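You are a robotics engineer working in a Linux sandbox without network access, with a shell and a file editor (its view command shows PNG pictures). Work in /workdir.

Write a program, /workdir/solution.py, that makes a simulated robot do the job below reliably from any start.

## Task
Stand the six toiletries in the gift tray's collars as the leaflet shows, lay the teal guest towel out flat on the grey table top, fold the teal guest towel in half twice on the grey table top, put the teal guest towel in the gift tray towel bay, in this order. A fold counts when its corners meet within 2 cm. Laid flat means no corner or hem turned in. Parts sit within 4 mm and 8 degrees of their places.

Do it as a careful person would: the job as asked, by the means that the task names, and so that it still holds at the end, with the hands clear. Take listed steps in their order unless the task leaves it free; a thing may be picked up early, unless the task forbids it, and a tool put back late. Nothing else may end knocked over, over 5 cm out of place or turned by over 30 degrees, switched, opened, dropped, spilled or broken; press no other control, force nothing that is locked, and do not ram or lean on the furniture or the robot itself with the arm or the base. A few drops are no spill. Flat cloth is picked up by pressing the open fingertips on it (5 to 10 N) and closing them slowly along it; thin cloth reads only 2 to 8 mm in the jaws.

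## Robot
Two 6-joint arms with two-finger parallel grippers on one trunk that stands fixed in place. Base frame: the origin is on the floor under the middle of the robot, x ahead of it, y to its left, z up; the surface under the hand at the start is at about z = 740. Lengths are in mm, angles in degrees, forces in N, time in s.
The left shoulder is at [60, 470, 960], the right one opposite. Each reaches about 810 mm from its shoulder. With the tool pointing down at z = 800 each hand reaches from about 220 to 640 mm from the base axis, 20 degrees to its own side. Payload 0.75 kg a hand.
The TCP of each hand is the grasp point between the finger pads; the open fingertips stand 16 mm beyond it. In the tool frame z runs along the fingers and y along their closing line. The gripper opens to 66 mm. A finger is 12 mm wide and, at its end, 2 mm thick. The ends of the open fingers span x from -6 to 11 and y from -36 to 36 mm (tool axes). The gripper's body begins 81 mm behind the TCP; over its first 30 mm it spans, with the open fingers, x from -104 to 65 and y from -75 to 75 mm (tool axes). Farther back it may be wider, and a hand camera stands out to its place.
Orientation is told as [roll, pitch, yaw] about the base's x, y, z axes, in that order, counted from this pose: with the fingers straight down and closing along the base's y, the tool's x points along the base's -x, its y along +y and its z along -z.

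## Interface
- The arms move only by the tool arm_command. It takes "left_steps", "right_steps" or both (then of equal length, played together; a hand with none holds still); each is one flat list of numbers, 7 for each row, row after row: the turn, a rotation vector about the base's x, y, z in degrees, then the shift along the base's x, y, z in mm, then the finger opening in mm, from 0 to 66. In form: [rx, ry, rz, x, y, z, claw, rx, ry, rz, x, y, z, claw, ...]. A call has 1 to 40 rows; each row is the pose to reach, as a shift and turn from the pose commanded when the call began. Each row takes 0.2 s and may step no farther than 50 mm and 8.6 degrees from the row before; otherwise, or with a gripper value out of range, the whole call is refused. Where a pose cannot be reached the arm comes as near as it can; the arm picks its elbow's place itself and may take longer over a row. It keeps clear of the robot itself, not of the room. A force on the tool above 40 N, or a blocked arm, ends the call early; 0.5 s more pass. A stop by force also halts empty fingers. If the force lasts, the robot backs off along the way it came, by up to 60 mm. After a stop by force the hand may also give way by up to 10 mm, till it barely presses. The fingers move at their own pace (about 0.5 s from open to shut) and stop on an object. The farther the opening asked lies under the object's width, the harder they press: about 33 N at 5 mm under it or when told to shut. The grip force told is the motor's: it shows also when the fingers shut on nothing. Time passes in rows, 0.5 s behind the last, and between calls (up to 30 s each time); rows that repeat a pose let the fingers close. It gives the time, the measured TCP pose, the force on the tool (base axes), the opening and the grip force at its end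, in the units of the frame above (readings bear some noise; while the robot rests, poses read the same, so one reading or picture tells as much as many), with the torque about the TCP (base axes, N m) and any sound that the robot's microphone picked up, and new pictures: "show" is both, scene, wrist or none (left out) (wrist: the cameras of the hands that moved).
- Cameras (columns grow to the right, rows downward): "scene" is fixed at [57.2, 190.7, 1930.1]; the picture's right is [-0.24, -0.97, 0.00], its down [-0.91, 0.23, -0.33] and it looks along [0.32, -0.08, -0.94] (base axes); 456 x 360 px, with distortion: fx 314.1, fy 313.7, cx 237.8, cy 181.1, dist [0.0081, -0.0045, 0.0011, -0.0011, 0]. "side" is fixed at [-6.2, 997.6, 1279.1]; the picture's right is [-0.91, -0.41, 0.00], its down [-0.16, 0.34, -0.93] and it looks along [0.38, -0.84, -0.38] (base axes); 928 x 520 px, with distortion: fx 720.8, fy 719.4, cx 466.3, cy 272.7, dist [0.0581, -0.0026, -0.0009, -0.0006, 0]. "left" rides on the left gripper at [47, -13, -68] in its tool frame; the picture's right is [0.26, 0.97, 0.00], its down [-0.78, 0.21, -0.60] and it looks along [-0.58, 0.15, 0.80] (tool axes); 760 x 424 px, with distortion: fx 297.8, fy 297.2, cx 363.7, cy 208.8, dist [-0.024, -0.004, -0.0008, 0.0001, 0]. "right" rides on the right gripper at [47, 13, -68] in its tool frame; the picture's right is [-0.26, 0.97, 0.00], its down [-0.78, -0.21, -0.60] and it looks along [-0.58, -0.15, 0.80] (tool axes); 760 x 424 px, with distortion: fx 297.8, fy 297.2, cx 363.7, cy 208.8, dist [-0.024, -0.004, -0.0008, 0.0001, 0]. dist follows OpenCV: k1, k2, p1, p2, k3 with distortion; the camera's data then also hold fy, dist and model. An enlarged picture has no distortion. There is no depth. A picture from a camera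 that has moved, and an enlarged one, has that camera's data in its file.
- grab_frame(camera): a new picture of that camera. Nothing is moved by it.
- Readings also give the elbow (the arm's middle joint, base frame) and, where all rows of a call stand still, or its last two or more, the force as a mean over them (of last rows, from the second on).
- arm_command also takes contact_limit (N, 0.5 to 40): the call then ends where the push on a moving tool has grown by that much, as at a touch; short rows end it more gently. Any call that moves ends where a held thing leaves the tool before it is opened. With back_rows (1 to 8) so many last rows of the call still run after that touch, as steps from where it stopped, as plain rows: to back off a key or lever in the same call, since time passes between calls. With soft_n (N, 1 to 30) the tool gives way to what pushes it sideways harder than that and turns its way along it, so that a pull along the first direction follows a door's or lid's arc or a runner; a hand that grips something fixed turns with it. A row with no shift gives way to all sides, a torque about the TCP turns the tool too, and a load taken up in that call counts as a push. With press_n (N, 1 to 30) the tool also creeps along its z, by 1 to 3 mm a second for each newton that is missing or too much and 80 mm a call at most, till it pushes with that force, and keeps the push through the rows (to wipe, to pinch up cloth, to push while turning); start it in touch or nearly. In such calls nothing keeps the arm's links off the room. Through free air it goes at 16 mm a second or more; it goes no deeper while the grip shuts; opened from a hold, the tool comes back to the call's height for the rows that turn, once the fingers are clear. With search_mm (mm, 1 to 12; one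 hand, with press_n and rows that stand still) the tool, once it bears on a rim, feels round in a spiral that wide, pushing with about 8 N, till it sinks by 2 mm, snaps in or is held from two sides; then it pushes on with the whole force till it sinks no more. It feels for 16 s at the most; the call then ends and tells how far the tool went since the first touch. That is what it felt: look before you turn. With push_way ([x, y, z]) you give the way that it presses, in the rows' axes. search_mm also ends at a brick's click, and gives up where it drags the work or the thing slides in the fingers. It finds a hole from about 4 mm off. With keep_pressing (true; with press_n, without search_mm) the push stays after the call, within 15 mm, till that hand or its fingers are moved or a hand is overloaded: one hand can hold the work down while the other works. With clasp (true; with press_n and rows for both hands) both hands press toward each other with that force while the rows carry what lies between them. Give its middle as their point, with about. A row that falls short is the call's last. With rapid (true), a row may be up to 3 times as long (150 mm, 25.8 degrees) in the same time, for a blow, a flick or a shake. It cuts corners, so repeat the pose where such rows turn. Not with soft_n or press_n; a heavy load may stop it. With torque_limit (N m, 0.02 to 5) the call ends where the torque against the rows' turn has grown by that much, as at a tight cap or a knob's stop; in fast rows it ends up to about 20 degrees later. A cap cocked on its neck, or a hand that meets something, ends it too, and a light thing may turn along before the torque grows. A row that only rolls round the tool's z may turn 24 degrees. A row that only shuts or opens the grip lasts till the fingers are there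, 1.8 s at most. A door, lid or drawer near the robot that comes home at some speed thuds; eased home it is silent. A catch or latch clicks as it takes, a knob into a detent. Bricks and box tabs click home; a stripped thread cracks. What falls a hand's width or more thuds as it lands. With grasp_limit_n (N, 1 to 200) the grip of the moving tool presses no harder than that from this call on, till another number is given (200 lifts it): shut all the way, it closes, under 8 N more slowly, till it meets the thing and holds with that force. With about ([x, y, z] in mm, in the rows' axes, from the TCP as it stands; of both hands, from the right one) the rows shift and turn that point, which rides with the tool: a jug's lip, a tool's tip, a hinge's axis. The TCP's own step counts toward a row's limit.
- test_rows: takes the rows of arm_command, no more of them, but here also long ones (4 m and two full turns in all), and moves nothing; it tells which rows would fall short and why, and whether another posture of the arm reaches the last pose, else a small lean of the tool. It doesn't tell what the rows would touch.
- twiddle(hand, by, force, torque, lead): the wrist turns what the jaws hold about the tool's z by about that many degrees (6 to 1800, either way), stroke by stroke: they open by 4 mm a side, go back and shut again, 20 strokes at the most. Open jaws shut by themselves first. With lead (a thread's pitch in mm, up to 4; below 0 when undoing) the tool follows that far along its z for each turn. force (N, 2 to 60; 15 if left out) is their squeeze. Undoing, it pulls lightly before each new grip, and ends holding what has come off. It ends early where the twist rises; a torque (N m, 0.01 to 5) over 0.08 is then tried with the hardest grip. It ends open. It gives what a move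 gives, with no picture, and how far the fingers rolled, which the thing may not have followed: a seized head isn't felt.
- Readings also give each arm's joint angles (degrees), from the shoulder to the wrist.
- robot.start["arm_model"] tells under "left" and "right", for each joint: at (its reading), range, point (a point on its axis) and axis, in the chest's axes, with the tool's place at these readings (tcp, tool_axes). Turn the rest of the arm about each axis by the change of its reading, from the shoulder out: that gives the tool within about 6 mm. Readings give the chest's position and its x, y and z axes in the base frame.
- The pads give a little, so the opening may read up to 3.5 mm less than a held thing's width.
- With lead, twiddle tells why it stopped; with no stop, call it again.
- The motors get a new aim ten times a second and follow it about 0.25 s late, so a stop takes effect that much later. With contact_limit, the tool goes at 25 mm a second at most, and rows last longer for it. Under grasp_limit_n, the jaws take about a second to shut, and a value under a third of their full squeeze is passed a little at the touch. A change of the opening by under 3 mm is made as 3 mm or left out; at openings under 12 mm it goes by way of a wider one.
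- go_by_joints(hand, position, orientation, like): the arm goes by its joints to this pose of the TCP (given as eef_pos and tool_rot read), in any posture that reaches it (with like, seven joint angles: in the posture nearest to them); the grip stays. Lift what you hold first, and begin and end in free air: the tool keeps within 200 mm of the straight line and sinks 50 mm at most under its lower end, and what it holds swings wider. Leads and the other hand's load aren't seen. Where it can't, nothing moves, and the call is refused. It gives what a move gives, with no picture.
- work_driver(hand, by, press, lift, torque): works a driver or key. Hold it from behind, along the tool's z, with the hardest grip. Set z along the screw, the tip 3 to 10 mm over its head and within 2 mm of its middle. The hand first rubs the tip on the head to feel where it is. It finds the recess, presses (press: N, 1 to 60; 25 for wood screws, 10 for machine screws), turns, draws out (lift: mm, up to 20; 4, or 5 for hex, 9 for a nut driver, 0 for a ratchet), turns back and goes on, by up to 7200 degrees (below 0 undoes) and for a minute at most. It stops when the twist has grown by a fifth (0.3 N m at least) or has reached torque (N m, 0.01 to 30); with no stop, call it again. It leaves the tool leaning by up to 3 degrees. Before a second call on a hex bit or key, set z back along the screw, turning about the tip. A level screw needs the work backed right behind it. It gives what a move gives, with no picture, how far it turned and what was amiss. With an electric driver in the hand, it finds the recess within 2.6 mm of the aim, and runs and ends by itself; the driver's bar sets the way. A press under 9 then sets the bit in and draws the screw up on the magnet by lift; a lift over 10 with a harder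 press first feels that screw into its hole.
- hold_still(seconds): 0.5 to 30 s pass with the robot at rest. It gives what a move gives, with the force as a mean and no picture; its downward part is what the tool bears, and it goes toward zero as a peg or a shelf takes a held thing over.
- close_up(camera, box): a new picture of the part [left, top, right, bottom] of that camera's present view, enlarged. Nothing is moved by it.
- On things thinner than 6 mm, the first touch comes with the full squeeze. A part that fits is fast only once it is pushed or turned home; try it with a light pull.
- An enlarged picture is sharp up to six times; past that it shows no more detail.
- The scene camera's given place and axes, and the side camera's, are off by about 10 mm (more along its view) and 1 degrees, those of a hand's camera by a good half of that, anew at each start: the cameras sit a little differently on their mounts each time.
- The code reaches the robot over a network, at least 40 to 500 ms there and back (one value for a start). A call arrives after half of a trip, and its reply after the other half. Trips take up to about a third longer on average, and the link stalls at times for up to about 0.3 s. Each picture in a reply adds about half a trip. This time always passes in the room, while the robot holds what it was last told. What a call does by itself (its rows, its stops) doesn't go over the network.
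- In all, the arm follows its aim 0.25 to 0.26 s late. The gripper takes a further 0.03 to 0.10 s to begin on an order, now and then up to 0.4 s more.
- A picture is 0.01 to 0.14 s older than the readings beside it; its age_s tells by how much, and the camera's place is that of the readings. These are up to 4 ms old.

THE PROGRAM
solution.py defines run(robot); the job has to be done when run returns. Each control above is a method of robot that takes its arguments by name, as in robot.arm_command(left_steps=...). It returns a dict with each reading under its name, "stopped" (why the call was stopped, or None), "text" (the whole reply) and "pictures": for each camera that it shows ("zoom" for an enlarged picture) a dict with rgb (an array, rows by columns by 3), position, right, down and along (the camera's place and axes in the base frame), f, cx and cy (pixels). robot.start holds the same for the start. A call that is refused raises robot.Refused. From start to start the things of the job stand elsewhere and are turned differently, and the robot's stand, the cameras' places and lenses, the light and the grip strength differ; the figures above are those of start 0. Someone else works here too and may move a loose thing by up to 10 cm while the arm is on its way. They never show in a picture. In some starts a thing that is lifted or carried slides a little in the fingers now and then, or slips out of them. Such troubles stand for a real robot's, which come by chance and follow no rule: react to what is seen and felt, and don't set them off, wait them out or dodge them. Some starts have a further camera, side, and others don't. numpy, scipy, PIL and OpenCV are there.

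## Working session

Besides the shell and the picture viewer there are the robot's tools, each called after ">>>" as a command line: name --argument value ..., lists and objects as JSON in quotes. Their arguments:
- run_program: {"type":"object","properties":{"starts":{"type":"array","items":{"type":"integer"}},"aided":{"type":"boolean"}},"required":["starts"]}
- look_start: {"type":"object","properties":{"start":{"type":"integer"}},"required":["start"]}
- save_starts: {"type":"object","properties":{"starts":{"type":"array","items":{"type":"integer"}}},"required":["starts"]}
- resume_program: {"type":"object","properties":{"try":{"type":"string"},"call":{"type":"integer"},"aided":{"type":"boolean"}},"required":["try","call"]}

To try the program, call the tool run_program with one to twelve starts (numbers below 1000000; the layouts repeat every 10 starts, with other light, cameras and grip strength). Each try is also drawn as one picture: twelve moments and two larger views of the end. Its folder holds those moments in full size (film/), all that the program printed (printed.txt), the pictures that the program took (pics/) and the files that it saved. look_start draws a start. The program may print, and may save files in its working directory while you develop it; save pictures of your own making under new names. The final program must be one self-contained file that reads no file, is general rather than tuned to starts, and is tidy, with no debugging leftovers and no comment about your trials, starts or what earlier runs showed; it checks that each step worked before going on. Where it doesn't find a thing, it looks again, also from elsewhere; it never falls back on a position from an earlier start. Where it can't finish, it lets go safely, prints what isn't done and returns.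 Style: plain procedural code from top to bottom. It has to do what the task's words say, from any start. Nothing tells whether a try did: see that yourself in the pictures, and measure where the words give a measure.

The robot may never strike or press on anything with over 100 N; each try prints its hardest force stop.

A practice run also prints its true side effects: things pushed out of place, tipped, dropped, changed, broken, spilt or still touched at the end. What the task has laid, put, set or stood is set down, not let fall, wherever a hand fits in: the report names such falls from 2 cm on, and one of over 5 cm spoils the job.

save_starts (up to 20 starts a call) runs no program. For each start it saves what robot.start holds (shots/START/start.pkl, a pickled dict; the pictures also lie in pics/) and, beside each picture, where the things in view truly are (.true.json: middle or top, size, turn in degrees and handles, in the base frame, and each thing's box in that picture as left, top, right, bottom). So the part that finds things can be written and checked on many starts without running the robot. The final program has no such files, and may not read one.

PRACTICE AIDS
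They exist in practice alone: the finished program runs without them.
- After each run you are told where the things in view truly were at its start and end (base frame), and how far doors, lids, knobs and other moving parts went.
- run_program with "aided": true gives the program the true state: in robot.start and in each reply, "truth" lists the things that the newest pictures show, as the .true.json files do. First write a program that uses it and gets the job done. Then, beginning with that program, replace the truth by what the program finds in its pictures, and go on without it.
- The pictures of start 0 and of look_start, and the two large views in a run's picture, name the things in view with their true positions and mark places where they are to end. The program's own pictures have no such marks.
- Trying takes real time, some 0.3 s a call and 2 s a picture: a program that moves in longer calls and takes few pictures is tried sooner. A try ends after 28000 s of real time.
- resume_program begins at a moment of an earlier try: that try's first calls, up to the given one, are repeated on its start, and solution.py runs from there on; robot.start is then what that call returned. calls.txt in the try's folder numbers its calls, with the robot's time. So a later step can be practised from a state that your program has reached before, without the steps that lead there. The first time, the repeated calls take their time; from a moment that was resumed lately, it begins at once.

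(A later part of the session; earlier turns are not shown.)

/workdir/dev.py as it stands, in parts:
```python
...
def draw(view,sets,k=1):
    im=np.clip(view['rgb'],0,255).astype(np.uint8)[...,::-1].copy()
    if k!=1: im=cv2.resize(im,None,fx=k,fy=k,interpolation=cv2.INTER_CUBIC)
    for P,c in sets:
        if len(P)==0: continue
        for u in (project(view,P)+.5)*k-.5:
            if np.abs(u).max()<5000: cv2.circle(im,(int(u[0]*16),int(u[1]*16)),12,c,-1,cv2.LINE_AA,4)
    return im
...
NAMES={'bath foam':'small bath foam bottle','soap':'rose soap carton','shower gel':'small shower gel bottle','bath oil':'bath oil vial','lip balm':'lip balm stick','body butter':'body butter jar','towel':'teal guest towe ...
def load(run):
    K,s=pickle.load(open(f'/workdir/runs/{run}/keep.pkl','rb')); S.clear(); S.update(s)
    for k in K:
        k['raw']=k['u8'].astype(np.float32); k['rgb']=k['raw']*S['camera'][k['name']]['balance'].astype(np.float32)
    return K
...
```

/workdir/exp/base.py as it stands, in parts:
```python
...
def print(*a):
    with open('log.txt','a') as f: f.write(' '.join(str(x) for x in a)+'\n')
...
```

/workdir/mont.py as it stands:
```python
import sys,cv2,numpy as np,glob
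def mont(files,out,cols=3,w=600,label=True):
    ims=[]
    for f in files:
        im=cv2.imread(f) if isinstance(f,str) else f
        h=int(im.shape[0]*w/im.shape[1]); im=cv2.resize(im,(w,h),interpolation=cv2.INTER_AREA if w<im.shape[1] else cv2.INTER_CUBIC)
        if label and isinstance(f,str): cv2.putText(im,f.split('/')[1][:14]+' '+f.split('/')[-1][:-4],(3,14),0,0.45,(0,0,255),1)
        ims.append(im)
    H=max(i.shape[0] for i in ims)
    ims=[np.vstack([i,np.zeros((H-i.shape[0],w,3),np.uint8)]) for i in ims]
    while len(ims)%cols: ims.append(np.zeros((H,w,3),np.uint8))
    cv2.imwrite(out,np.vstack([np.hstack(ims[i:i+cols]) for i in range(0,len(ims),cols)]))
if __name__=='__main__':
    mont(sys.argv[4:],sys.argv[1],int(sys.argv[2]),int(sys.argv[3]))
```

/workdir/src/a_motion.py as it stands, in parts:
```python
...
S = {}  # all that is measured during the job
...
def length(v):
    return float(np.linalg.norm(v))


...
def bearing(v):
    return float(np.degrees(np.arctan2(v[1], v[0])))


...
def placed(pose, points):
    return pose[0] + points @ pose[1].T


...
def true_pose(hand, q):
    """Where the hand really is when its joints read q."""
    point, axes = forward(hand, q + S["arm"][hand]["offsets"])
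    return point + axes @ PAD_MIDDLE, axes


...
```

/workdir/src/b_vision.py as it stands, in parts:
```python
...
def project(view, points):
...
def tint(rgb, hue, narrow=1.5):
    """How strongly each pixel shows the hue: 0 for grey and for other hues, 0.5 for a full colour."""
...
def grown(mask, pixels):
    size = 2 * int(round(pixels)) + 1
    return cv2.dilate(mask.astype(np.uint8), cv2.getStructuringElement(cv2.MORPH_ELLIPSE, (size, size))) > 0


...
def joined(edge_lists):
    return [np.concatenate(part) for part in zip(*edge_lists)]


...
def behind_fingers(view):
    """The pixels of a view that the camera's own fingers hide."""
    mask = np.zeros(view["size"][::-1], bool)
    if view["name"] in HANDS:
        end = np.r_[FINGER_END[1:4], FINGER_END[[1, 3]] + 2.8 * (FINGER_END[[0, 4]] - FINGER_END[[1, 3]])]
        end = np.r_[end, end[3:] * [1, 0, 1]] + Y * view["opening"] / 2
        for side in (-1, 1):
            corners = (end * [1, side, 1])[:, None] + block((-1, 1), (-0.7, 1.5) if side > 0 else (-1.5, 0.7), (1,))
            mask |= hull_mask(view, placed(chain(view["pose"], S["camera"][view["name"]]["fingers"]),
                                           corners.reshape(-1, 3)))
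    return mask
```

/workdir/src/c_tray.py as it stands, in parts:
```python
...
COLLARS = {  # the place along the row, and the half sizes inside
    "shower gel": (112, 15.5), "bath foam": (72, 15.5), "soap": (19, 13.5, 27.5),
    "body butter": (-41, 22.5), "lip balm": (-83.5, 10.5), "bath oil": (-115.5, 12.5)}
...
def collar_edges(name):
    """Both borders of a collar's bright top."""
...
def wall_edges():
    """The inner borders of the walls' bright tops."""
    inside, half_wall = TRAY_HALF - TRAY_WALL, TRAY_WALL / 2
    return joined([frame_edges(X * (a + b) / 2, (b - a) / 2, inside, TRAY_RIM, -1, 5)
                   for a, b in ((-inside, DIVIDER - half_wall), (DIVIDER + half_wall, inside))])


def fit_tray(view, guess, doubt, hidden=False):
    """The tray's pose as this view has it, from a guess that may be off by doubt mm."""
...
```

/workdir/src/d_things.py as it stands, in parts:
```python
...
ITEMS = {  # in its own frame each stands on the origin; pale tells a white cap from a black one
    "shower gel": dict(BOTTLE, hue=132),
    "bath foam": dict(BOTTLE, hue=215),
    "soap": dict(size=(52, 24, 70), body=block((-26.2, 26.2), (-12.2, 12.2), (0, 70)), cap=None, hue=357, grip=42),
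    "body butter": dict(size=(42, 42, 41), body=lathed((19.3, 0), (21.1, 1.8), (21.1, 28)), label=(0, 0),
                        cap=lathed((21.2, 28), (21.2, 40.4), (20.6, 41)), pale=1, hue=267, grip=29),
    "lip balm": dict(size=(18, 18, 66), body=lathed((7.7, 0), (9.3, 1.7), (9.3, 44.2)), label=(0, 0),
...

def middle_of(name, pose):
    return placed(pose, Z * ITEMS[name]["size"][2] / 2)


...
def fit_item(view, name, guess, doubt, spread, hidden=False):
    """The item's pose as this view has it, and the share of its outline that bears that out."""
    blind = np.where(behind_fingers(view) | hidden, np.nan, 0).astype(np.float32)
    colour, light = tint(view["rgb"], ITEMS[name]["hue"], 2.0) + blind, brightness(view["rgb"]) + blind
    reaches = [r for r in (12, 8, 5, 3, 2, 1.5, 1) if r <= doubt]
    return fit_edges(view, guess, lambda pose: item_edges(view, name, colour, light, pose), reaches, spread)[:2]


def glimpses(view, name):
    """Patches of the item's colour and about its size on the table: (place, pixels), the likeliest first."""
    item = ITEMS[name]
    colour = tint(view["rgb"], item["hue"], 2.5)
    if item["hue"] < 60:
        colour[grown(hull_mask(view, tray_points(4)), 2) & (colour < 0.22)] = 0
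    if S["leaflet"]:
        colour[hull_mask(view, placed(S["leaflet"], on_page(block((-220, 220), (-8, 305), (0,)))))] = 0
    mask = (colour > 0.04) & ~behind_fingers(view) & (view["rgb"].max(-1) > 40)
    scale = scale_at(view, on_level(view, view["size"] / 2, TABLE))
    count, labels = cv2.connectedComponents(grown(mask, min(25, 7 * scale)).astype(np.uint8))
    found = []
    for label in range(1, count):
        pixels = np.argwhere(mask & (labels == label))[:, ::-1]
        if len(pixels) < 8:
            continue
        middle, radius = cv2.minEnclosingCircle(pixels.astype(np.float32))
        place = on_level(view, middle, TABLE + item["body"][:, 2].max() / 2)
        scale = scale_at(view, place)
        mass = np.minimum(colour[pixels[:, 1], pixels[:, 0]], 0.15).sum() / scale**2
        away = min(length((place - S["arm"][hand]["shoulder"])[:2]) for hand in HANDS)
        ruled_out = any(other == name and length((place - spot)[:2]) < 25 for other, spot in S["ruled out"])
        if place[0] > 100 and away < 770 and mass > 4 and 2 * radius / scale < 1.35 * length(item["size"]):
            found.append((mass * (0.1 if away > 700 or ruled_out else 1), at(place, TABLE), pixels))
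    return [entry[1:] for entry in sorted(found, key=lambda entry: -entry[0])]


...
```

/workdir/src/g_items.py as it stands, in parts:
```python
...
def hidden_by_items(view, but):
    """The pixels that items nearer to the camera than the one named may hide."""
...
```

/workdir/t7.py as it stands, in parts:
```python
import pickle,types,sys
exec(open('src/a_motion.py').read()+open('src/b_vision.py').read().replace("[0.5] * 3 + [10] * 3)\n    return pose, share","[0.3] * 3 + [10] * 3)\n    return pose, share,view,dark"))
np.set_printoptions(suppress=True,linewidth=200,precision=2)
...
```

```bash
cd /workdir && cat src/g_items.py exp/dev_tail.py exp/e5.py dev.py mk.py lg.sh
```

```text
# ---------------------------------------------------------------- handling the toiletries

def span(name, pose, axes):
    """The item's width between the fingers of a hand with these axes."""
    return float(np.ptp(item_points(name) @ pose[1].T @ axes[:, 1]))


def gape(name, pose, axes):
    return min(66.0, span(name, pose, axes) + 26)


def hover(name, pose, hand_at):
    """The pose from which the hand comes down on the item, and sees it."""
    point, axes = hand_at
    clear = max(placed(pose, item_points(name))[:, 2].max() + 20, TABLE + 85)
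    return point - unit(axes[:, 2] - Z) * (clear - point[2]) / -unit(axes[:, 2] - Z)[2] + 12 * axes[:, 0], axes


def reach_cost(hand, name, pose, hand_at, points):
    """How awkward it is for the open hand to be on the item like this; None if it cannot be."""
    spare = min(slack(hand, hand_at), slack(hand, hover(name, pose, hand_at)))
    if spare < 3:
        return None
    boxes = hand_boxes(None, gape(name, pose, hand_at[1]))
    room = min(clearance(here, boxes, points) for here in (hand_at, hover(name, pose, hand_at)))
    if room < 3:
        return None
    failures = sum(length(step_between(hand_at, other)) < 25 for other in S["failed poses"])
    return (abs(read_joints(hand, hand_at)[5]) / 60 + max(0, 25 - room) / 5 + max(0, 15 - spare) / 6 + 4 * failures
            + max(0, 15 - clearance(hand_at, boxes, S["heap"])) / 5 + max(0, 15 - trunk_gap(hand_at)) / 8)


def grasps(hand, name, pose):
    """The poses in which the hand can take the item, as (cost, pose), the best first."""
    item, options = ITEMS[name], []
    if standing(pose):
        yaws = bearing(pose[1][:, 0]) + np.array([0, 180]) if name == "soap" else np.arange(0, 360, 15)
        pad = placed(pose, Z * (item["grip"] + 6))
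        options = [(pad, attitude(yaw, tilt), cost) for yaw in yaws for tilt, cost in ((20, 0), (8, 1), (32, 1))]
    elif pose[1][2, 2] > -0.7:
        pad, head = placed(pose, Z * 0.6 * item["size"][2]), bearing(pose[1][:, 2])
        pad[2] = max(pad[2], placed(pose, item_points(name))[:, 2].min() + 11)
        options = [(pad, attitude(head + 180, 45), 0), (pad, attitude(head, -20), 1)]
    else:
        pad = middle_of(name, pose) + 5 * Z
        options = [(pad, attitude(yaw, 45), 0) for yaw in range(0, 360, 15)]
    found, points = [], obstacles(name, heap=False)
    for pad, axes, extra in options:
        hand_at = pad + 6 * axes[:, 2], axes
        cost = reach_cost(hand, name, pose, hand_at, points)
        if cost is not None:
            found.append((cost + extra, hand_at))
    return sorted(found, key=lambda entry: entry[0])


def around(name, pose, margin):
    half = np.array(ITEMS[name]["size"]) / 2 + margin
    return placed(pose, block((-half[0], half[0]), (-half[1], half[1]), (-margin / 2, 2 * half[2] - margin)))


def hidden_by_items(view, but):
    """The pixels that items nearer to the camera than the one named may hide."""
    mask, eye = np.zeros(view["size"][::-1], bool), view["pose"][0]
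    for name, pose in S["item"].items():
        in_front = but is None or length(pose[0] - eye) < length(S["item"][but][0] - eye)
        if name != but and in_front and ((around(name, pose, 0) - eye) @ view["pose"][1][:, 2]).min() > 10:
            mask |= grown(hull_mask(view, placed(pose, item_points(name))), 2 * scale_at(view, pose[0]))
    return mask


def examine(hand, name):
    """Look closely at the item where it is thought to be, or else around; tells whether it was made out."""
    known = S["item"][name]
    view = look(hand, around(name, known, 22))
    pose, share = fit_item(view, name, known, 8, [0.5, 0.5, 10, 8, 8, 2] if standing(known) else [3, 3, 10, 8, 8, 4],
                           hidden_by_items(view, name))
    if share < 0.55:
        view = look(hand)
        fits = [recognise(view, name, *found) for found in glimpses(view, name)[:2]]
        pose, share = max(fits + [(pose, share)], key=lambda fit: fit[1])
    if share > 0.25:
        S["item"][name] = pose
    return share > 0.45


def feel_grip(hand, view):
    """Measure in the view how the held item now sits in the fingers; tells whether it was made out."""
    name, grip = S["held"][hand]
    here = hand_pose(hand)
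    pose, match = track_face(view, name, chain(here, grip), S["face"], here)
    if match > 0.35:
        S["held"][hand] = name, chain(inverse(here), pose)
        S["item"][name] = pose
    return match > 0.35


def still_holding(hand):
    """Whether the item is still between the fingers; if not, it is noted as lost."""
    name, grip = S["held"][hand]
    S["item"][name] = chain(hand_pose(hand), grip)
    if abs(opening(hand) + 1.5 - span(name, grip, np.eye(3))) < 6:
        return True
    del S["held"][hand]
    del S["item"][name]
    set_claws({hand: 66})
    return False


def pick(hand, name):
    """Take the item and lift it a little; tells whether the hand has it."""
    for _ in range(4):
        options = grasps(hand, name, S["item"][name])
        if not options:
            return False
        aimed_at, goal = S["item"][name], options[0][1]
        S["arm"][hand]["claw"] = gape(name, aimed_at, goal[1])
        travel(hand, hover(name, aimed_at, goal), pace=40)
        seen = examine(hand, name)
        change = step_between(aimed_at, S["item"][name])
        if seen and length(change[3:]) < 12 and length(change[:2]) < 10:
            break
    else:
        S["ruled out"].append((name, middle_of(name, S["item"].pop(name))))
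        return False
    pose = S["item"][name]
    goal = min((option for _, option in grasps(hand, name, pose) or options),
               key=lambda option: length(turn_of(option[1] @ goal[1].T)))
    settle({hand: hover(name, pose, goal)}, within=3)
    stopped = go(hand, goal, pace=14)
    settle({hand: goal}, within=2.5)
    pose, share = fit_item(look(hand, around(name, pose, 15)), name, pose, 5, [0.3, 0.3, 5, 4, 4, 1])
    off = (middle_of(name, pose) - middle_of(name, S["item"][name])) @ goal[1]
    if stopped or length(hand_pose(hand)[0] - goal[0]) > 7:
        S["failed poses"].append(goal)
    elif share > 0.35 and abs(off[0]) < 3.5 and abs(off[1]) < 6:
        set_claws({hand: 0}, rows=7)
        here = hand_pose(hand)
        if standing(pose):
            pose = pose[0], turn(Z * bearing(np.cross(here[1][:, 1], Z)))
        grip = chain(inverse(here), pose)
        grip = grip[0] - Y * middle_of(name, grip)[1], grip[1]
        S["held"][hand], S["face"] = (name, grip), face_of(look(hand), name, chain(here, grip))
        go(hand, shifted(hand, 35 * Z), pace=18)
        return still_holding(hand)
    go(hand, hover(name, pose, hand_pose(hand)), pace=20)
    return False


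def let_go(hand):
    """Open the fingers and draw them off the item."""
    name, grip = S["held"].pop(hand)
    here = hand_pose(hand)
    pose = S["item"][name] = chain(here, grip)
    set_claws({hand: min(66, opening(hand) + 17)}, rows=4)
    go(hand, hover(name, pose, here), pace=20)


def carry(hand, item_goal):
    """Take the held item to the pose; tells whether it is still held."""
    travel(hand, chain(item_goal, inverse(S["held"][hand][1])), pace=30)
    return still_holding(hand)


def free_spots(name):
    """Bare places on the table, those first that both hands reach well and that have room around them."""
    near = S["tray"][0][0] - TRAY_HALF
    spots = block(np.arange(near + 10, near + 330, 15), np.arange(-300, 450, 15), (TABLE,))
    taken = np.r_[obstacles(name), placed(S["tray"], block(*[np.arange(-120, 121, 40)] * 2, (0,)))]
    room = np.array([np.linalg.norm(taken[:, :2] - spot[:2], axis=1).min() for spot in spots])
    reach = np.max([np.linalg.norm((spots - S["arm"][hand]["shoulder"])[:, :2], axis=1) for hand in HANDS], axis=0)
    merit = np.minimum(room, 70) - 0.6 * np.maximum(reach - 590, 0) - 0.5 * np.maximum(max(near + 40, 290) - spots[:, 0], 0)
    return [spots[i] for i in np.argsort(-merit) if room[i] > ITEMS[name]["size"][0] / 2 + 14]


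def set_down(hand):
    """Stand the held item on the table, if it can be done where the right hand can take it."""
    name, grip = S["held"][hand]
    points, best = obstacles(name, heap=False), (np.inf, None)
    turned_over = chain(hand_pose(hand), grip)[1][2, 2] < -0.7
    for rank, spot in enumerate(free_spots(name)[::2]):
        if best[0] < 3 + rank / 3:
            break
        onward = None
        for yaw in range(0, 360, 15):
            pose = spot, turn(Z * yaw)
            if turned_over:
                axes = attitude(yaw, -45) @ grip[1]
                pose = spot - Z * (item_points(name) @ axes.T)[:, 2].min(), axes
            cost = reach_cost(hand, name, pose, chain(pose, inverse(grip)), points)
            if cost is not None:
                if onward is None or name == "soap":
                    onward = min([entry[0] for entry in grasps("right", name, pose)] + [30])
                best = min(best, (cost + onward + rank / 3, pose), key=lambda entry: entry[0])
    if best[1] is None:
        raise GiveUp("there is no room to set the %s down" % name)
    point, axes = best[1]
    if not carry(hand, (point + 30 * Z, axes)):
        return
    feel_grip(hand, look(hand))
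    settle({hand: chain((point + 14 * Z, axes), inverse(S["held"][hand][1]))}, within=3)
    go(hand, chain((point - 2 * Z, axes), inverse(S["held"][hand][1])), pace=5, rest=1)
    if still_holding(hand):
        let_go(hand)
        S["item"][name] = at(S["item"][name][0], point[2]), axes


def collar_pose(name, height=0.0):
    """The pose of an item that stands in its collar, or that high over it."""
    return chain(S["tray"], (np.array([COLLAR_ROW, COLLARS[S["collar"][name]][0], TRAY_FLOOR + height]), turn(Z * 90)))


def follow_tray(view, doubt):
    """Take the tray's pose from the view; tells whether it was made out."""
    hidden = hidden_by_items(view, None)
    pose, share, _ = fit_tray(view, S["tray"], 0, hidden)
    for shift in (0 * Y, 6 * Y, -6 * Y, 14 * Y, -14 * Y):
        if share < 0.88:
            other, other_share, _ = fit_tray(view, chain(S["tray"], (shift, np.eye(3))), doubt, hidden)
            if other_share > share + 0.04:
                pose, share = other, other_share
    if share > 0.58:
        S["tray"] = pose
        S["item"].update({name: collar_pose(name) for name in S["packed"]})
    return share > 0.58


def regain_tray():
    """Find the tray again from high above."""
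    for yaw in (30, -20, 70):
        travel("right", pose_to_see("right", S["tray"][0], attitude(yaw, -5), 440), pace=30)
        view, last = look("right"), S["tray"]
        guess = search_tray(view) or last
        S["tray"] = guess[0], turn(Z * wrap(bearing(guess[1][:, 0]) - bearing(last[1][:, 0]), 90)) @ last[1]
        if follow_tray(view, 30):
            return
        S["tray"] = last
    raise GiveUp("the gift tray is no longer to be seen")


def lower_into_collar(hand, aside):
    """Bring the held item straight down into its collar, or back up if it meets the rim; tells whether it is in."""
    name, grip = S["held"][hand]

    def over_rim(height):
        return chain(chain(collar_pose(name, COLLAR_RIM - TRAY_FLOOR + height), (aside, np.eye(3))), inverse(grip))

    for _ in range(5):
        settle({hand: over_rim(12)}, within=1.2)
        go(hand, over_rim(5), pace=4)
        if length((chain(hand_pose(hand), grip)[0] - chain(over_rim(5), grip)[0])[:2]) < 1.2:
            break
    free = force(hand)[2]
    go(hand, over_rim(-6), pace=4)
    if hand_pose(hand)[0][2] - over_rim(-6)[0][2] < 4 and force(hand)[2] < max(free, 2) + 6:
        go(hand, over_rim(TRAY_FLOOR - COLLAR_RIM - 1), pace=4, rest=1)
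        if hand_pose(hand)[0][2] - over_rim(TRAY_FLOOR - COLLAR_RIM)[0][2] < 6:
            return True
    go(hand, over_rim(20), pace=10)
    return False


def insert(hand):
    """Stand the held item in its collar, or else back on the table."""
    name = S["held"][hand][0]
    for aside in (0 * X, 0 * X, 1.8 * X, -1.8 * X, 1.5 * Y, -1.5 * Y):
        if not carry(hand, chain(collar_pose(name, 48), (-30 * X, np.eye(3)))):
            return
        view, upright = look(hand), S["held"][hand][1]
        if not follow_tray(view, 8):
            regain_tray()
            continue
        if not feel_grip(hand, view) or length(step_between(upright, S["held"][hand][1])[:3]) > 8:
            break
        go(hand, chain(collar_pose(name, 34), inverse(S["held"][hand][1])), pace=12)
        view, tray = look(hand), S["tray"]
        if not still_holding(hand):
            return
        feel_grip(hand, view)
        if not follow_tray(view, 3) or length(S["tray"][0] - tray[0]) > 5:
            continue
        S["tray"] = nudged(tray, step_between(tray, S["tray"]) / 2)
        home = lower_into_collar(hand, aside)
        if not still_holding(hand):
            return
        if home:
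            let_go(hand)
            return
    set_down(hand)


def seated(view, name):
    """Whether the view shows the item standing in its collar."""
    place = collar_pose(name)
    collar = placed(place, np.r_[ITEMS[name]["body"] * [1.4, 1.4, 0], ITEMS[name]["body"] * [1.4, 1.4, 0] + 19 * Z])
    hidden = hull_mask(view, collar) | hull_mask(view, placed(S["tray"], block((DIVIDER + 4,), (-140, 140), (0, 31))))
    pose, share = fit_item(view, name, place, 3, [1.5, 1.5, 2, 2, 2, 2], hidden)
    top = Z * ITEMS[name]["size"][2]
    S["debug"] = name, placed(pose, top) - placed(place, top), share
    return share > 0.4 and length(placed(pose, top) - placed(place, top)) < 5


def check_collars(names):
    """Look at the row of collars from over the towel bay, and note which of these items stand in theirs."""
    doubtful = list(names)
    for yaw, distance in ((15, 210), (-15, 240), (35, 190)):
        middle = np.mean([collar_pose(name, 30)[0] for name in doubtful], axis=0)
        axes = attitude(bearing(S["tray"][1][:, 0]) + yaw, 5)
        travel("right", raised(pose_to_see("right", middle, axes, distance), TABLE + 120), pace=30)
        view = look("right")
        if not follow_tray(view, 8):
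            regain_tray()
            continue
        doubtful = [name for name in doubtful if not seated(look("right", around(name, collar_pose(name), 15)), name)]
        if not doubtful:
            break
    for name in names:
        if name in S["packed"]:
            S["packed"].remove(name)
        if name not in doubtful:
            S["packed"].append(name)
            S["item"][name] = collar_pose(name)


def search_item(name):
    """Look for a lost item from ever new standpoints."""
    for number in range(10):
        hand = HANDS[number % 2]
        park(HANDS[1 - number % 2])
        note_items([overview(hand, number // 2)], [name])
        if name in S["item"]:
            return
    raise GiveUp("the %s is nowhere to be seen" % name)


def pack(name):
    """Bring one toiletry into its collar, by way of the table's middle if the right hand cannot reach it."""
    for _ in range(12):
        if name not in S["item"]:
            search_item(name)
        pose = S["item"][name]
        costs = {hand: min([entry[0] for entry in grasps(hand, name, pose)] + [np.inf]) for hand in HANDS}
        hand = "right" if costs["right"] < min(costs["left"] + 5, np.inf) else "left"
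        if costs[hand] == np.inf:
            S["ruled out"].append((name, middle_of(name, S["item"].pop(name))))
            continue
        if hand == "left":
            park("right")
        else:
            view = overview("left")
            note_items([view], [other for other in ITEMS if other not in S["packed"] and other != name])
        if not pick(hand, name):
            continue
        if hand == "left" or not standing(S["item"][name]):
            set_down(hand)
            continue
        insert(hand)
        if name in S["item"] and length(S["item"][name][0] - collar_pose(name)[0]) < 15:
            check_collars([name])
            if name in S["packed"]:
                return
    raise GiveUp("the %s could not be stood in its collar" % name)


# ======== development only
import pickle, time, traceback, sys
np.set_printoptions(suppress=True, linewidth=200, precision=1)
TRUE = {}
NAMES={'bath foam':'small bath foam bottle','soap':'rose soap carton','shower gel':'small shower gel bottle','bath oil':'bath oil vial','lip balm':'lip balm stick','body butter':'body butter jar','towel':'teal guest towel','tray':'gift tray','leaflet':'gift set leaflet'}
def log(*a):
    with open('log.txt','a') as f: f.write(' '.join(str(x) for x in a)+'\n')
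def true(name): return TRUE.get(NAMES.get(name,name))
class Proxy:
    def __init__(s,robot):
        s.r=robot; s.start=robot.start; s.Refused=robot.Refused; s.n=0; s.t0=time.time(); s.note(robot.start)
    def note(s,r):
        for t in r.get('truth') or []: TRUE[t['name']]=t
    def __getattr__(s,k):
        def call(**a):
            r=getattr(s.r,k)(**a); s.n+=1; s.note(r)
            f=sys._getframe(1); chain_=[]
            while f and len(chain_)<5 and f.f_code.co_name!='run': chain_.append(f.f_code.co_name); f=f.f_back
            who='<'.join(c for c in chain_ if c not in('command','go','<dictcomp>','<listcomp>'))
            if k=='arm_command':
                S['reply']=r
                log(f"#{s.n} t={r['time']:.0f} real={time.time()-s.t0:.0f} {who}",*[f"{h[0]} n={len(a[h+'_steps'])//7} {hand_pose(h)[0]} F={force(h)} o={opening(h)} g={r[h+'_grip_force']}" for h in HANDS if h+'_steps' in a],{x:y for x,y in a.items() if 'steps' not in x} or '',r['stopped'] or '',[l[:200] for l in r['text'].splitlines() if 'short' in l] or '',[l for l in r['text'].splitlines() if 'sound' in l.lower() or 'heard' in l.lower()] or '')
            else: log(f"#{s.n} {k} {a.get('camera','')} {who}")
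            return r
        return call
KEEP=[]
def keep(tag,view,**more):
    KEEP.append(dict({k:v for k,v in view.items() if k not in('rgb','raw')},tag=tag,u8=np.clip(view['raw'],0,255).astype(np.uint8),truth=dict(TRUE),n=S['robot'].n,**more))
def dump():
    pickle.dump((KEEP,{k:v for k,v in S.items() if k not in('robot','reply')}),open('keep.pkl','wb'))
def save_state(name):
    pickle.dump(dict({k:v for k,v in S.items() if k not in('robot','reply')},reply={k:v for k,v in S['reply'].items() if k!='pictures'}),open(name,'wb'))
def tpose(name):
    t=true(name); return np.r_[t['centre'],t['yaw'],t['tilt']] if t else None
def spy():
    G=globals(); fi,ft=fit_item,fit_tray
    def fit_item_(view,name,guess,doubt,spread,hidden=False):
        p,share=fi(view,name,guess,doubt,spread,hidden); who=sys._getframe(1).f_code.co_name
        if who not in('recognise','<listcomp>'):
            t=tpose(name)
            log(f'   fit {name} {who} share={share:.2f} step={step_between(guess,p)} mid={middle_of(name,p)} tilt={np.degrees(np.arccos(min(1,p[1][2,2]))):.1f} true={t}')
            keep(who,view,item=name,guess=guess,fit=p,share=share,held=dict(S['held']),tray=S['tray'],items=dict(S['item']),args=(doubt,spread))
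        return p,share
    def fit_tray_(view,guess,doubt,hidden=False):
        r=ft(view,guess,doubt,hidden); who=sys._getframe(1).f_code.co_name
        if who=='follow_tray': log(f'   tray share={r[1]:.2f} step={step_between(guess,r[0])} at={r[0][0]} {turn_of(r[0][1])} true={tpose("tray")}')
        return r
    tf=track_face
    def track_face_(view,name,guess,face,hand_at):
        p,m=tf(view,name,guess,face,hand_at); t=tpose(name); tt=true('tray')
        rel=placed(inverse(S['tray']),middle_of(name,p))-placed(inverse((at(tt['centre'],TABLE),turn(Z*(tt['yaw']+90)))),t[:3])
        log(f'   track {name} match={m:.2f} step={step_between(guess,p)} err_rel_tray={rel} true={t}')
        keep('track',view,item=name,guess=guess,fit=p,share=m,held=dict(S['held']),tray=S['tray'],items=dict(S['item']),face=face)
        return p,m
    G['fit_item'],G['fit_tray'],G['track_face']=fit_item_,fit_tray_,track_face_
def begin(robot):
    set_up_arms(robot); set_up_cameras(robot)
    S.update(leaflet=None,item={},heap=np.empty((0,3)),packed=[],collar={n:n for n in ITEMS}); S['ruled out']=[]; S['failed poses']=[]
    learn_balance(view_of('scene',robot.start['pictures']['scene']))
    learn_the_rig()
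    log('tray',S['tray'][0],tpose('tray'))
    for h in HANDS: log(h,S['arm'][h]['offsets'],S['camera'][h]['error'])
    take_stock()
    log('leaflet',S['leaflet'] and (placed(S['leaflet'],96.5*X),bearing(S['leaflet'][1][:,0])-90),tpose('leaflet'))
    for n,p in S['item'].items(): log(n,middle_of(n,p),round(bearing(p[1][:,0])),standing(p),tpose(n))
def run(robot):
    robot=Proxy(robot); spy()
    try:
        begin(robot)
        for n in ITEMS:
            log('=====',n); pack(n); log('packed',n,S['debug'],tpose(n))
        park('right')
    except Exception: log(traceback.format_exc()); print('failed')
    log('END',robot.n); dump(); save_state('state.pkl')
import pickle,types,sys,glob,time
exec(''.join(open(f).read() for f in sorted(glob.glob('/workdir/src/[a-y]_*.py'))))
np.set_printoptions(suppress=True,linewidth=200,precision=2)
def tr(r,name):
    for t in r.get('truth') or []:
        if t['name']==name: return t
def boot(start):
    rb=types.SimpleNamespace(start=start); set_up_arms(rb); set_up_cameras(rb); return rb
def draw(view,sets,k=1):
    im=np.clip(view['rgb'],0,255).astype(np.uint8)[...,::-1].copy()
    if k!=1: im=cv2.resize(im,None,fx=k,fy=k,interpolation=cv2.INTER_CUBIC)
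    for P,c in sets:
        if len(P)==0: continue
        for u in (project(view,P)+.5)*k-.5:
            if np.abs(u).max()<5000: cv2.circle(im,(int(u[0]*16),int(u[1]*16)),12,c,-1,cv2.LINE_AA,4)
    return im
from mont import mont
NAMES={'bath foam':'small bath foam bottle','soap':'rose soap carton','shower gel':'small shower gel bottle','bath oil':'bath oil vial','lip balm':'lip balm stick','body butter':'body butter jar','towel':'teal guest towel','tray':'gift tray','leaflet':'gift set leaflet'}
def load(run):
    K,s=pickle.load(open(f'/workdir/runs/{run}/keep.pkl','rb')); S.clear(); S.update(s)
    for k in K:
        k['raw']=k['u8'].astype(np.float32); k['rgb']=k['raw']*S['camera'][k['name']]['balance'].astype(np.float32)
    return K
import json
def state(run):
    S.clear(); S.update(pickle.load(open(f'/workdir/runs/{run}/state.pkl','rb')))
def pic(run,f,name=None,op=None):
    p=json.load(open(f'/workdir/runs/{run}/pics/{f}.json')); p['rgb']=cv2.imread(f'/workdir/runs/{run}/pics/{f}.png')[...,::-1].copy()
    v=view_of(name or f.split('_')[1],p)
    if op is not None: v['opening']=op
    return v
import sys,glob
src=''.join(open(f).read() for f in sorted(glob.glob('/workdir/src/[a-z]_*.py')))
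if len(sys.argv)>1: src+=open('/workdir/exp/dev_tail.py').read()+''.join(open(f).read() for f in sys.argv[1:] if f!='-')
compile(src,'solution.py','exec'); open('/workdir/solution.py','w').write(src); print(len(src.splitlines()),'lines')
#!/bin/bash
# lg.sh run from-regex nlines
sed -n "/$2/,\$p" /workdir/runs/$1/log.txt | grep -v "settle<\|grab_frame\|close_up" | sed -E 's/ real=[0-9]+//; s/ +/ /g; s/\. / /g; s/move<//; s/<pack//' | cut -c1-${4:-190} | head -${3:-40}
```

```bash
cd /workdir && cat t26.py && python3 t26.py && ls runs | tail -12
```

```text
exec(open('dev.py').read())
ims=[]
for run,f,op in (('011_start3','185_right',23.1),('011_start1','242_left',66),('011_start1','253_right',40.2)):
    state(run); v=pic(run,f,op=op); fr=chain(v['pose'],S['camera'][v['name']]['fingers'])
    v['rgb']=(v['rgb']/255)**.6*255
    sets=[]
    for side in(-1,1):
      for box,c in (([(-14,0,-50),(18,14,-20)],(0,255,0)),([(-20,0,-70),(25,24,-50)],(0,0,255))):
        C=(block(*np.array(box,float).T)+Y*op/2)*[1,side,1]
        E=np.concatenate([np.linspace(a,b,25) for a in C for b in C if (a!=b).sum()==1])
        sets.append((placed(fr,E),c))
    im=draw(v,sets); im[behind_fingers(v)]//=2; im[...,0][behind_fingers(v)]+=60; ims.append(im)
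mont(ims,'v/a.png',2,760)
010_start4
010_start7
011_start0
011_start1
011_start2
011_start3
011_start4
011_start5
011_start6
011_start7
011_start8
011_start9
```

View /workdir/v/a.png

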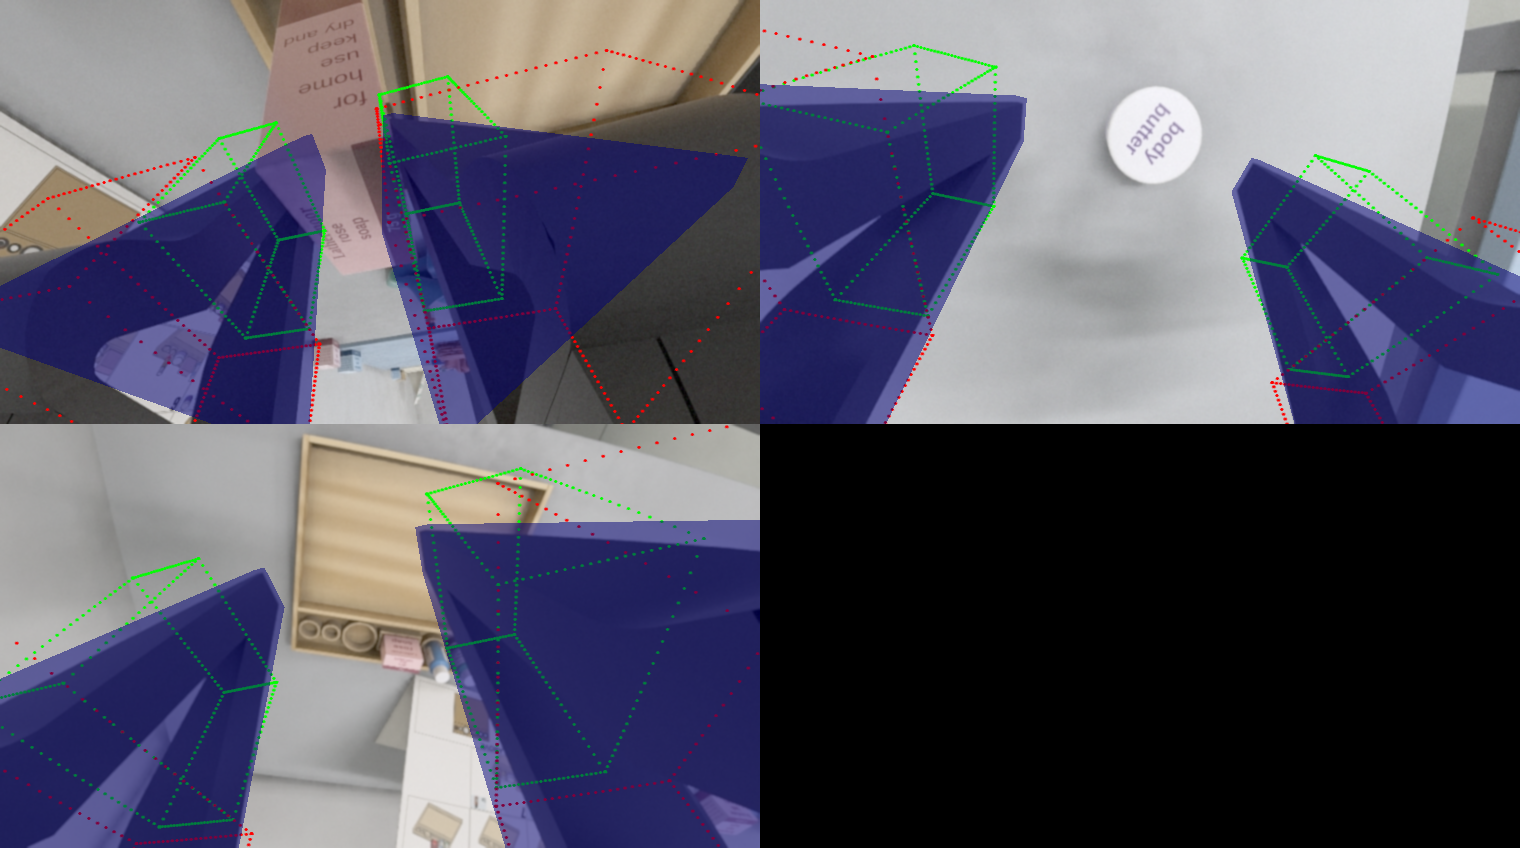

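```bash
cd /workdir && python3 - <<'E'
import re
def sub(f,a,b,n=1):
    s=open(f).read(); assert s.count(a)>=1,(f,a); open(f,'w').write(s.replace(a,b) if n==0 else s.replace(a,b,n))
sub('src/b_vision.py','''        end = np.r_[end, end[3:] * [1, 0, 1]] + Y * view["opening"] / 2
''','''        end = np.r_[np.r_[end, end[3:] * [1, 0, 1]] + Y * view["opening"] / 2, end[3:] + 27 * Y]
''')
sub('src/g_items.py','''@ view["pose"][1][:, 2]).min() > 10:''','''@ view["pose"][1][:, 2]).max() > 30:''')
sub('src/d_things.py','''pale=1, hue=267, grip=29)''','''pale=1, hue=267, grip=29, faint=True)''')
sub('src/d_things.py','''def middle_of(name, pose):''','''def colour_of(view, name, narrow):
    return tint(view["rgb"], ITEMS[name]["hue"], narrow) * (1.8 if "faint" in ITEMS[name] else 1)


def middle_of(name, pose):''')
sub('src/d_things.py','''tint(view["rgb"], ITEMS[name]["hue"], 2.0) + blind''','''colour_of(view, name, 2.0) + blind''')
sub('src/d_things.py','''colour = tint(view["rgb"], item["hue"], 2.5)''','''colour = colour_of(view, name, 2.5)''')
E
cat > t27.py <<'E'
exec(open('dev.py').read())
import collections
def tp(k,name):
    t=k['truth'][NAMES[name]]; return t
for st in range(10):
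    K=load(f'011_start{st}'); packed=list(S['packed'])
    out=[]
    for k in K:
        if k['tag']=='track' and k['item']=='soap' and k['name']=='right' and length(k['guess'][0]-k['tray'][0])<170:
            S['tray']=k['tray']; S['item']=dict(k['items']); S['packed']=[]
            p,sh,F=fit_tray(k,S['tray'],0,hidden_by_items(k,None))
            sd=np.sqrt(np.diag(np.linalg.inv(F+np.diag([4,4,4,.04,.04,.04]))))
            out.append(f"{sh:.2f} sd{sd[3:].round(1)} d{(p[0]-S['tray'][0]).round(1)}")
    print(st,*out[:4])
E
python3 t27.py
```

```text
0 0.89 sd[0.1 0.2 0.2] d[-0.  0.  0.] 0.89 sd[0.1 0.5 0.3] d[-0.   0.1 -0.6]
1 0.91 sd[0.1 5.  0.5] d[-0. -0. -0.] 0.95 sd[0.2 5.  1. ] d[ 0.4  0.  -0.4] 1.00 sd[0.2 5.  1. ] d[ 0.  -0.  -0.2] 1.00 sd[0.3 5.  1.1] d[0.7 0.  0.5]
2 1.00 sd[0.2 5.  0.5] d[-0.  -0.1  0. ] 0.90 sd[0.3 5.  1. ] d[-0.2 -0.   0.2]
3
4 0.94 sd[0.1 0.2 0.3] d[-0.1  0.   0.1] 0.95 sd[0.1 0.1 0.3] d[ 0.6  0.3 -0.3]
5 0.86 sd[0.1 0.1 0.2] d[0. 0. 0.] 0.89 sd[0.1 0.1 0.3] d[ 0.2  0.5 -0.4]
6
7 0.91 sd[0.1 5.  0.5] d[-0.  -0.   0.1] 1.00 sd[0.2 5.  1. ] d[ 0.  -0.  -0.3]
8 0.97 sd[0.1 0.3 0.3] d[ 0.  -0.3 -0. ] 0.99 sd[0.1 1.6 0.5] d[ 0.2 -0.5  0.1]
9 0.99 sd[0.1 0.2 0.2] d[-0.  0. -0.] 0.96 sd[0.1 0.2 0.4] d[ 0.1  0.3 -0.1]
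```

```bash
cd /workdir && cat > t28.py <<'E'
exec(open('dev.py').read())
ims=[]
for st in (1,4):
    K=load(f'011_start{st}')
    k=[k for k in K if k['tag']=='track' and k['item']=='soap' and k['name']=='right' and length(k['guess'][0]-k['tray'][0])<170][0]
    S['tray']=k['tray']; print('yaw',bearing(-true_pose('right',k['q'])[1][:,0]))
    for sh in ((0,0,0),(-30,0,0),(-30,0,30),(-60,0,30),(60,0,0),(60,0,30),(70,0,50),(30,0,0),(30,-30,0),(30,30,0),(0,0,60)):
        v=dict(k,pose=(k['pose'][0]+sh,k['pose'][1])); S['item']=dict(k['items']); S['item']['soap']=(k['items']['soap'][0]+sh,k['items']['soap'][1])
        hid=behind_fingers(v)|hidden_by_items(v,None)
        P,A,O=joined([wall_edges()]+[collar_edges(n) for n in COLLARS])
        u=project(v,placed(S['tray'],P)); ok=((u>3)&(u<v['size']-3)).all(1); ui=np.clip(u.astype(int),0,v['size']-1); ok&=~grown(hid,4)[ui[:,1],ui[:,0]]
        print(st,sh,ok.sum(),(O[ok,:2]**2).sum(0))
    S['item']=dict(k['items']); im=draw(k,[]); im[behind_fingers(k)|hidden_by_items(k,None)]//=2; ims.append(im)
mont(ims,'v/a.png',2,600)
E
python3 t28.py
```

```text
yaw 89.55690836086318
1 (0, 0, 0) 25 [25.  0.]
1 (-30, 0, 0) 40 [30. 10.]
1 (-30, 0, 30) 26 [26.  0.]
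1 (-60, 0, 30) 73 [65.  8.]
1 (60, 0, 0) 78 [73.25  4.75]
1 (60, 0, 30) 70 [63.76  6.24]
1 (70, 0, 50) 75 [45.76 29.24]
1 (30, 0, 0) 47 [45.  2.]
1 (30, -30, 0) 77 [49.92 27.08]
1 (30, 30, 0) 33 [27.66  5.34]
1 (0, 0, 60) 56 [39. 17.]
yaw 89.50571577499589
4 (0, 0, 0) 100 [67.66 32.34]
4 (-30, 0, 0) 134 [86.34 47.66]
4 (-30, 0, 30) 137 [73.53 63.47]
4 (-60, 0, 30) 198 [131.12  66.88]
4 (60, 0, 0) 181 [134.63  46.37]
4 (60, 0, 30) 160 [119.  41.]
4 (70, 0, 50) 147 [103.  44.]
4 (30, 0, 0) 149 [88.52 60.48]
4 (30, -30, 0) 161 [106.99  54.01]
4 (30, 30, 0) 109 [71.9 37.1]
4 (0, 0, 60) 127 [87. 40.]
```

```bash
cd /workdir && cat > t28.py <<'E'
exec(open('dev.py').read())
import collections
R=collections.defaultdict(list)
shs=((0,0,0),(10,-30,0),(30,-30,0),(30,-45,0),(10,-45,0),(0,-30,15),(30,-30,20),(50,-30,0))
for st in (0,1,2,4,5,7,8,9):
    K=load(f'011_start{st}')
    for name in ITEMS:
      ks=[k for k in K if k['tag']=='track' and k['item']==name and k['name']=='right' and length(k['guess'][0]-k['tray'][0])<190]
      if not ks: continue
      k=ks[0]; S['tray']=k['tray']
      for sh in shs:
        v=dict(k,pose=(k['pose'][0]+sh,k['pose'][1])); S['item']=dict(k['items']); S['item'][name]=(k['items'][name][0]+sh,k['items'][name][1])
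        hid=behind_fingers(v)|hidden_by_items(v,None)
        P,A,O=joined([wall_edges()]+[collar_edges(n) for n in COLLARS])
        u=project(v,placed(S['tray'],P)); ok=((u>3)&(u<v['size']-3)).all(1); ui=np.clip(u.astype(int),0,v['size']-1); ok&=~grown(hid,4)[ui[:,1],ui[:,0]]
        R[name,sh].append((O[ok,:2]**2).sum(0).min())
for name in ITEMS: print(name,[int(min(R[name,sh])) for sh in shs])
E
python3 t28.py
```

```text
shower gel [22, 19, 35, 29, 7, 27, 39, 51]
bath foam [9, 0, 20, 18, 0, 0, 20, 36]
soap [0, 0, 16, 18, 1, 0, 3, 21]
body butter [7, 5, 9, 8, 6, 8, 8, 28]
lip balm [0, 0, 2, 18, 0, 0, 6, 1]
bath oil [11, 13, 26, 14, 7, 19, 27, 31]
```

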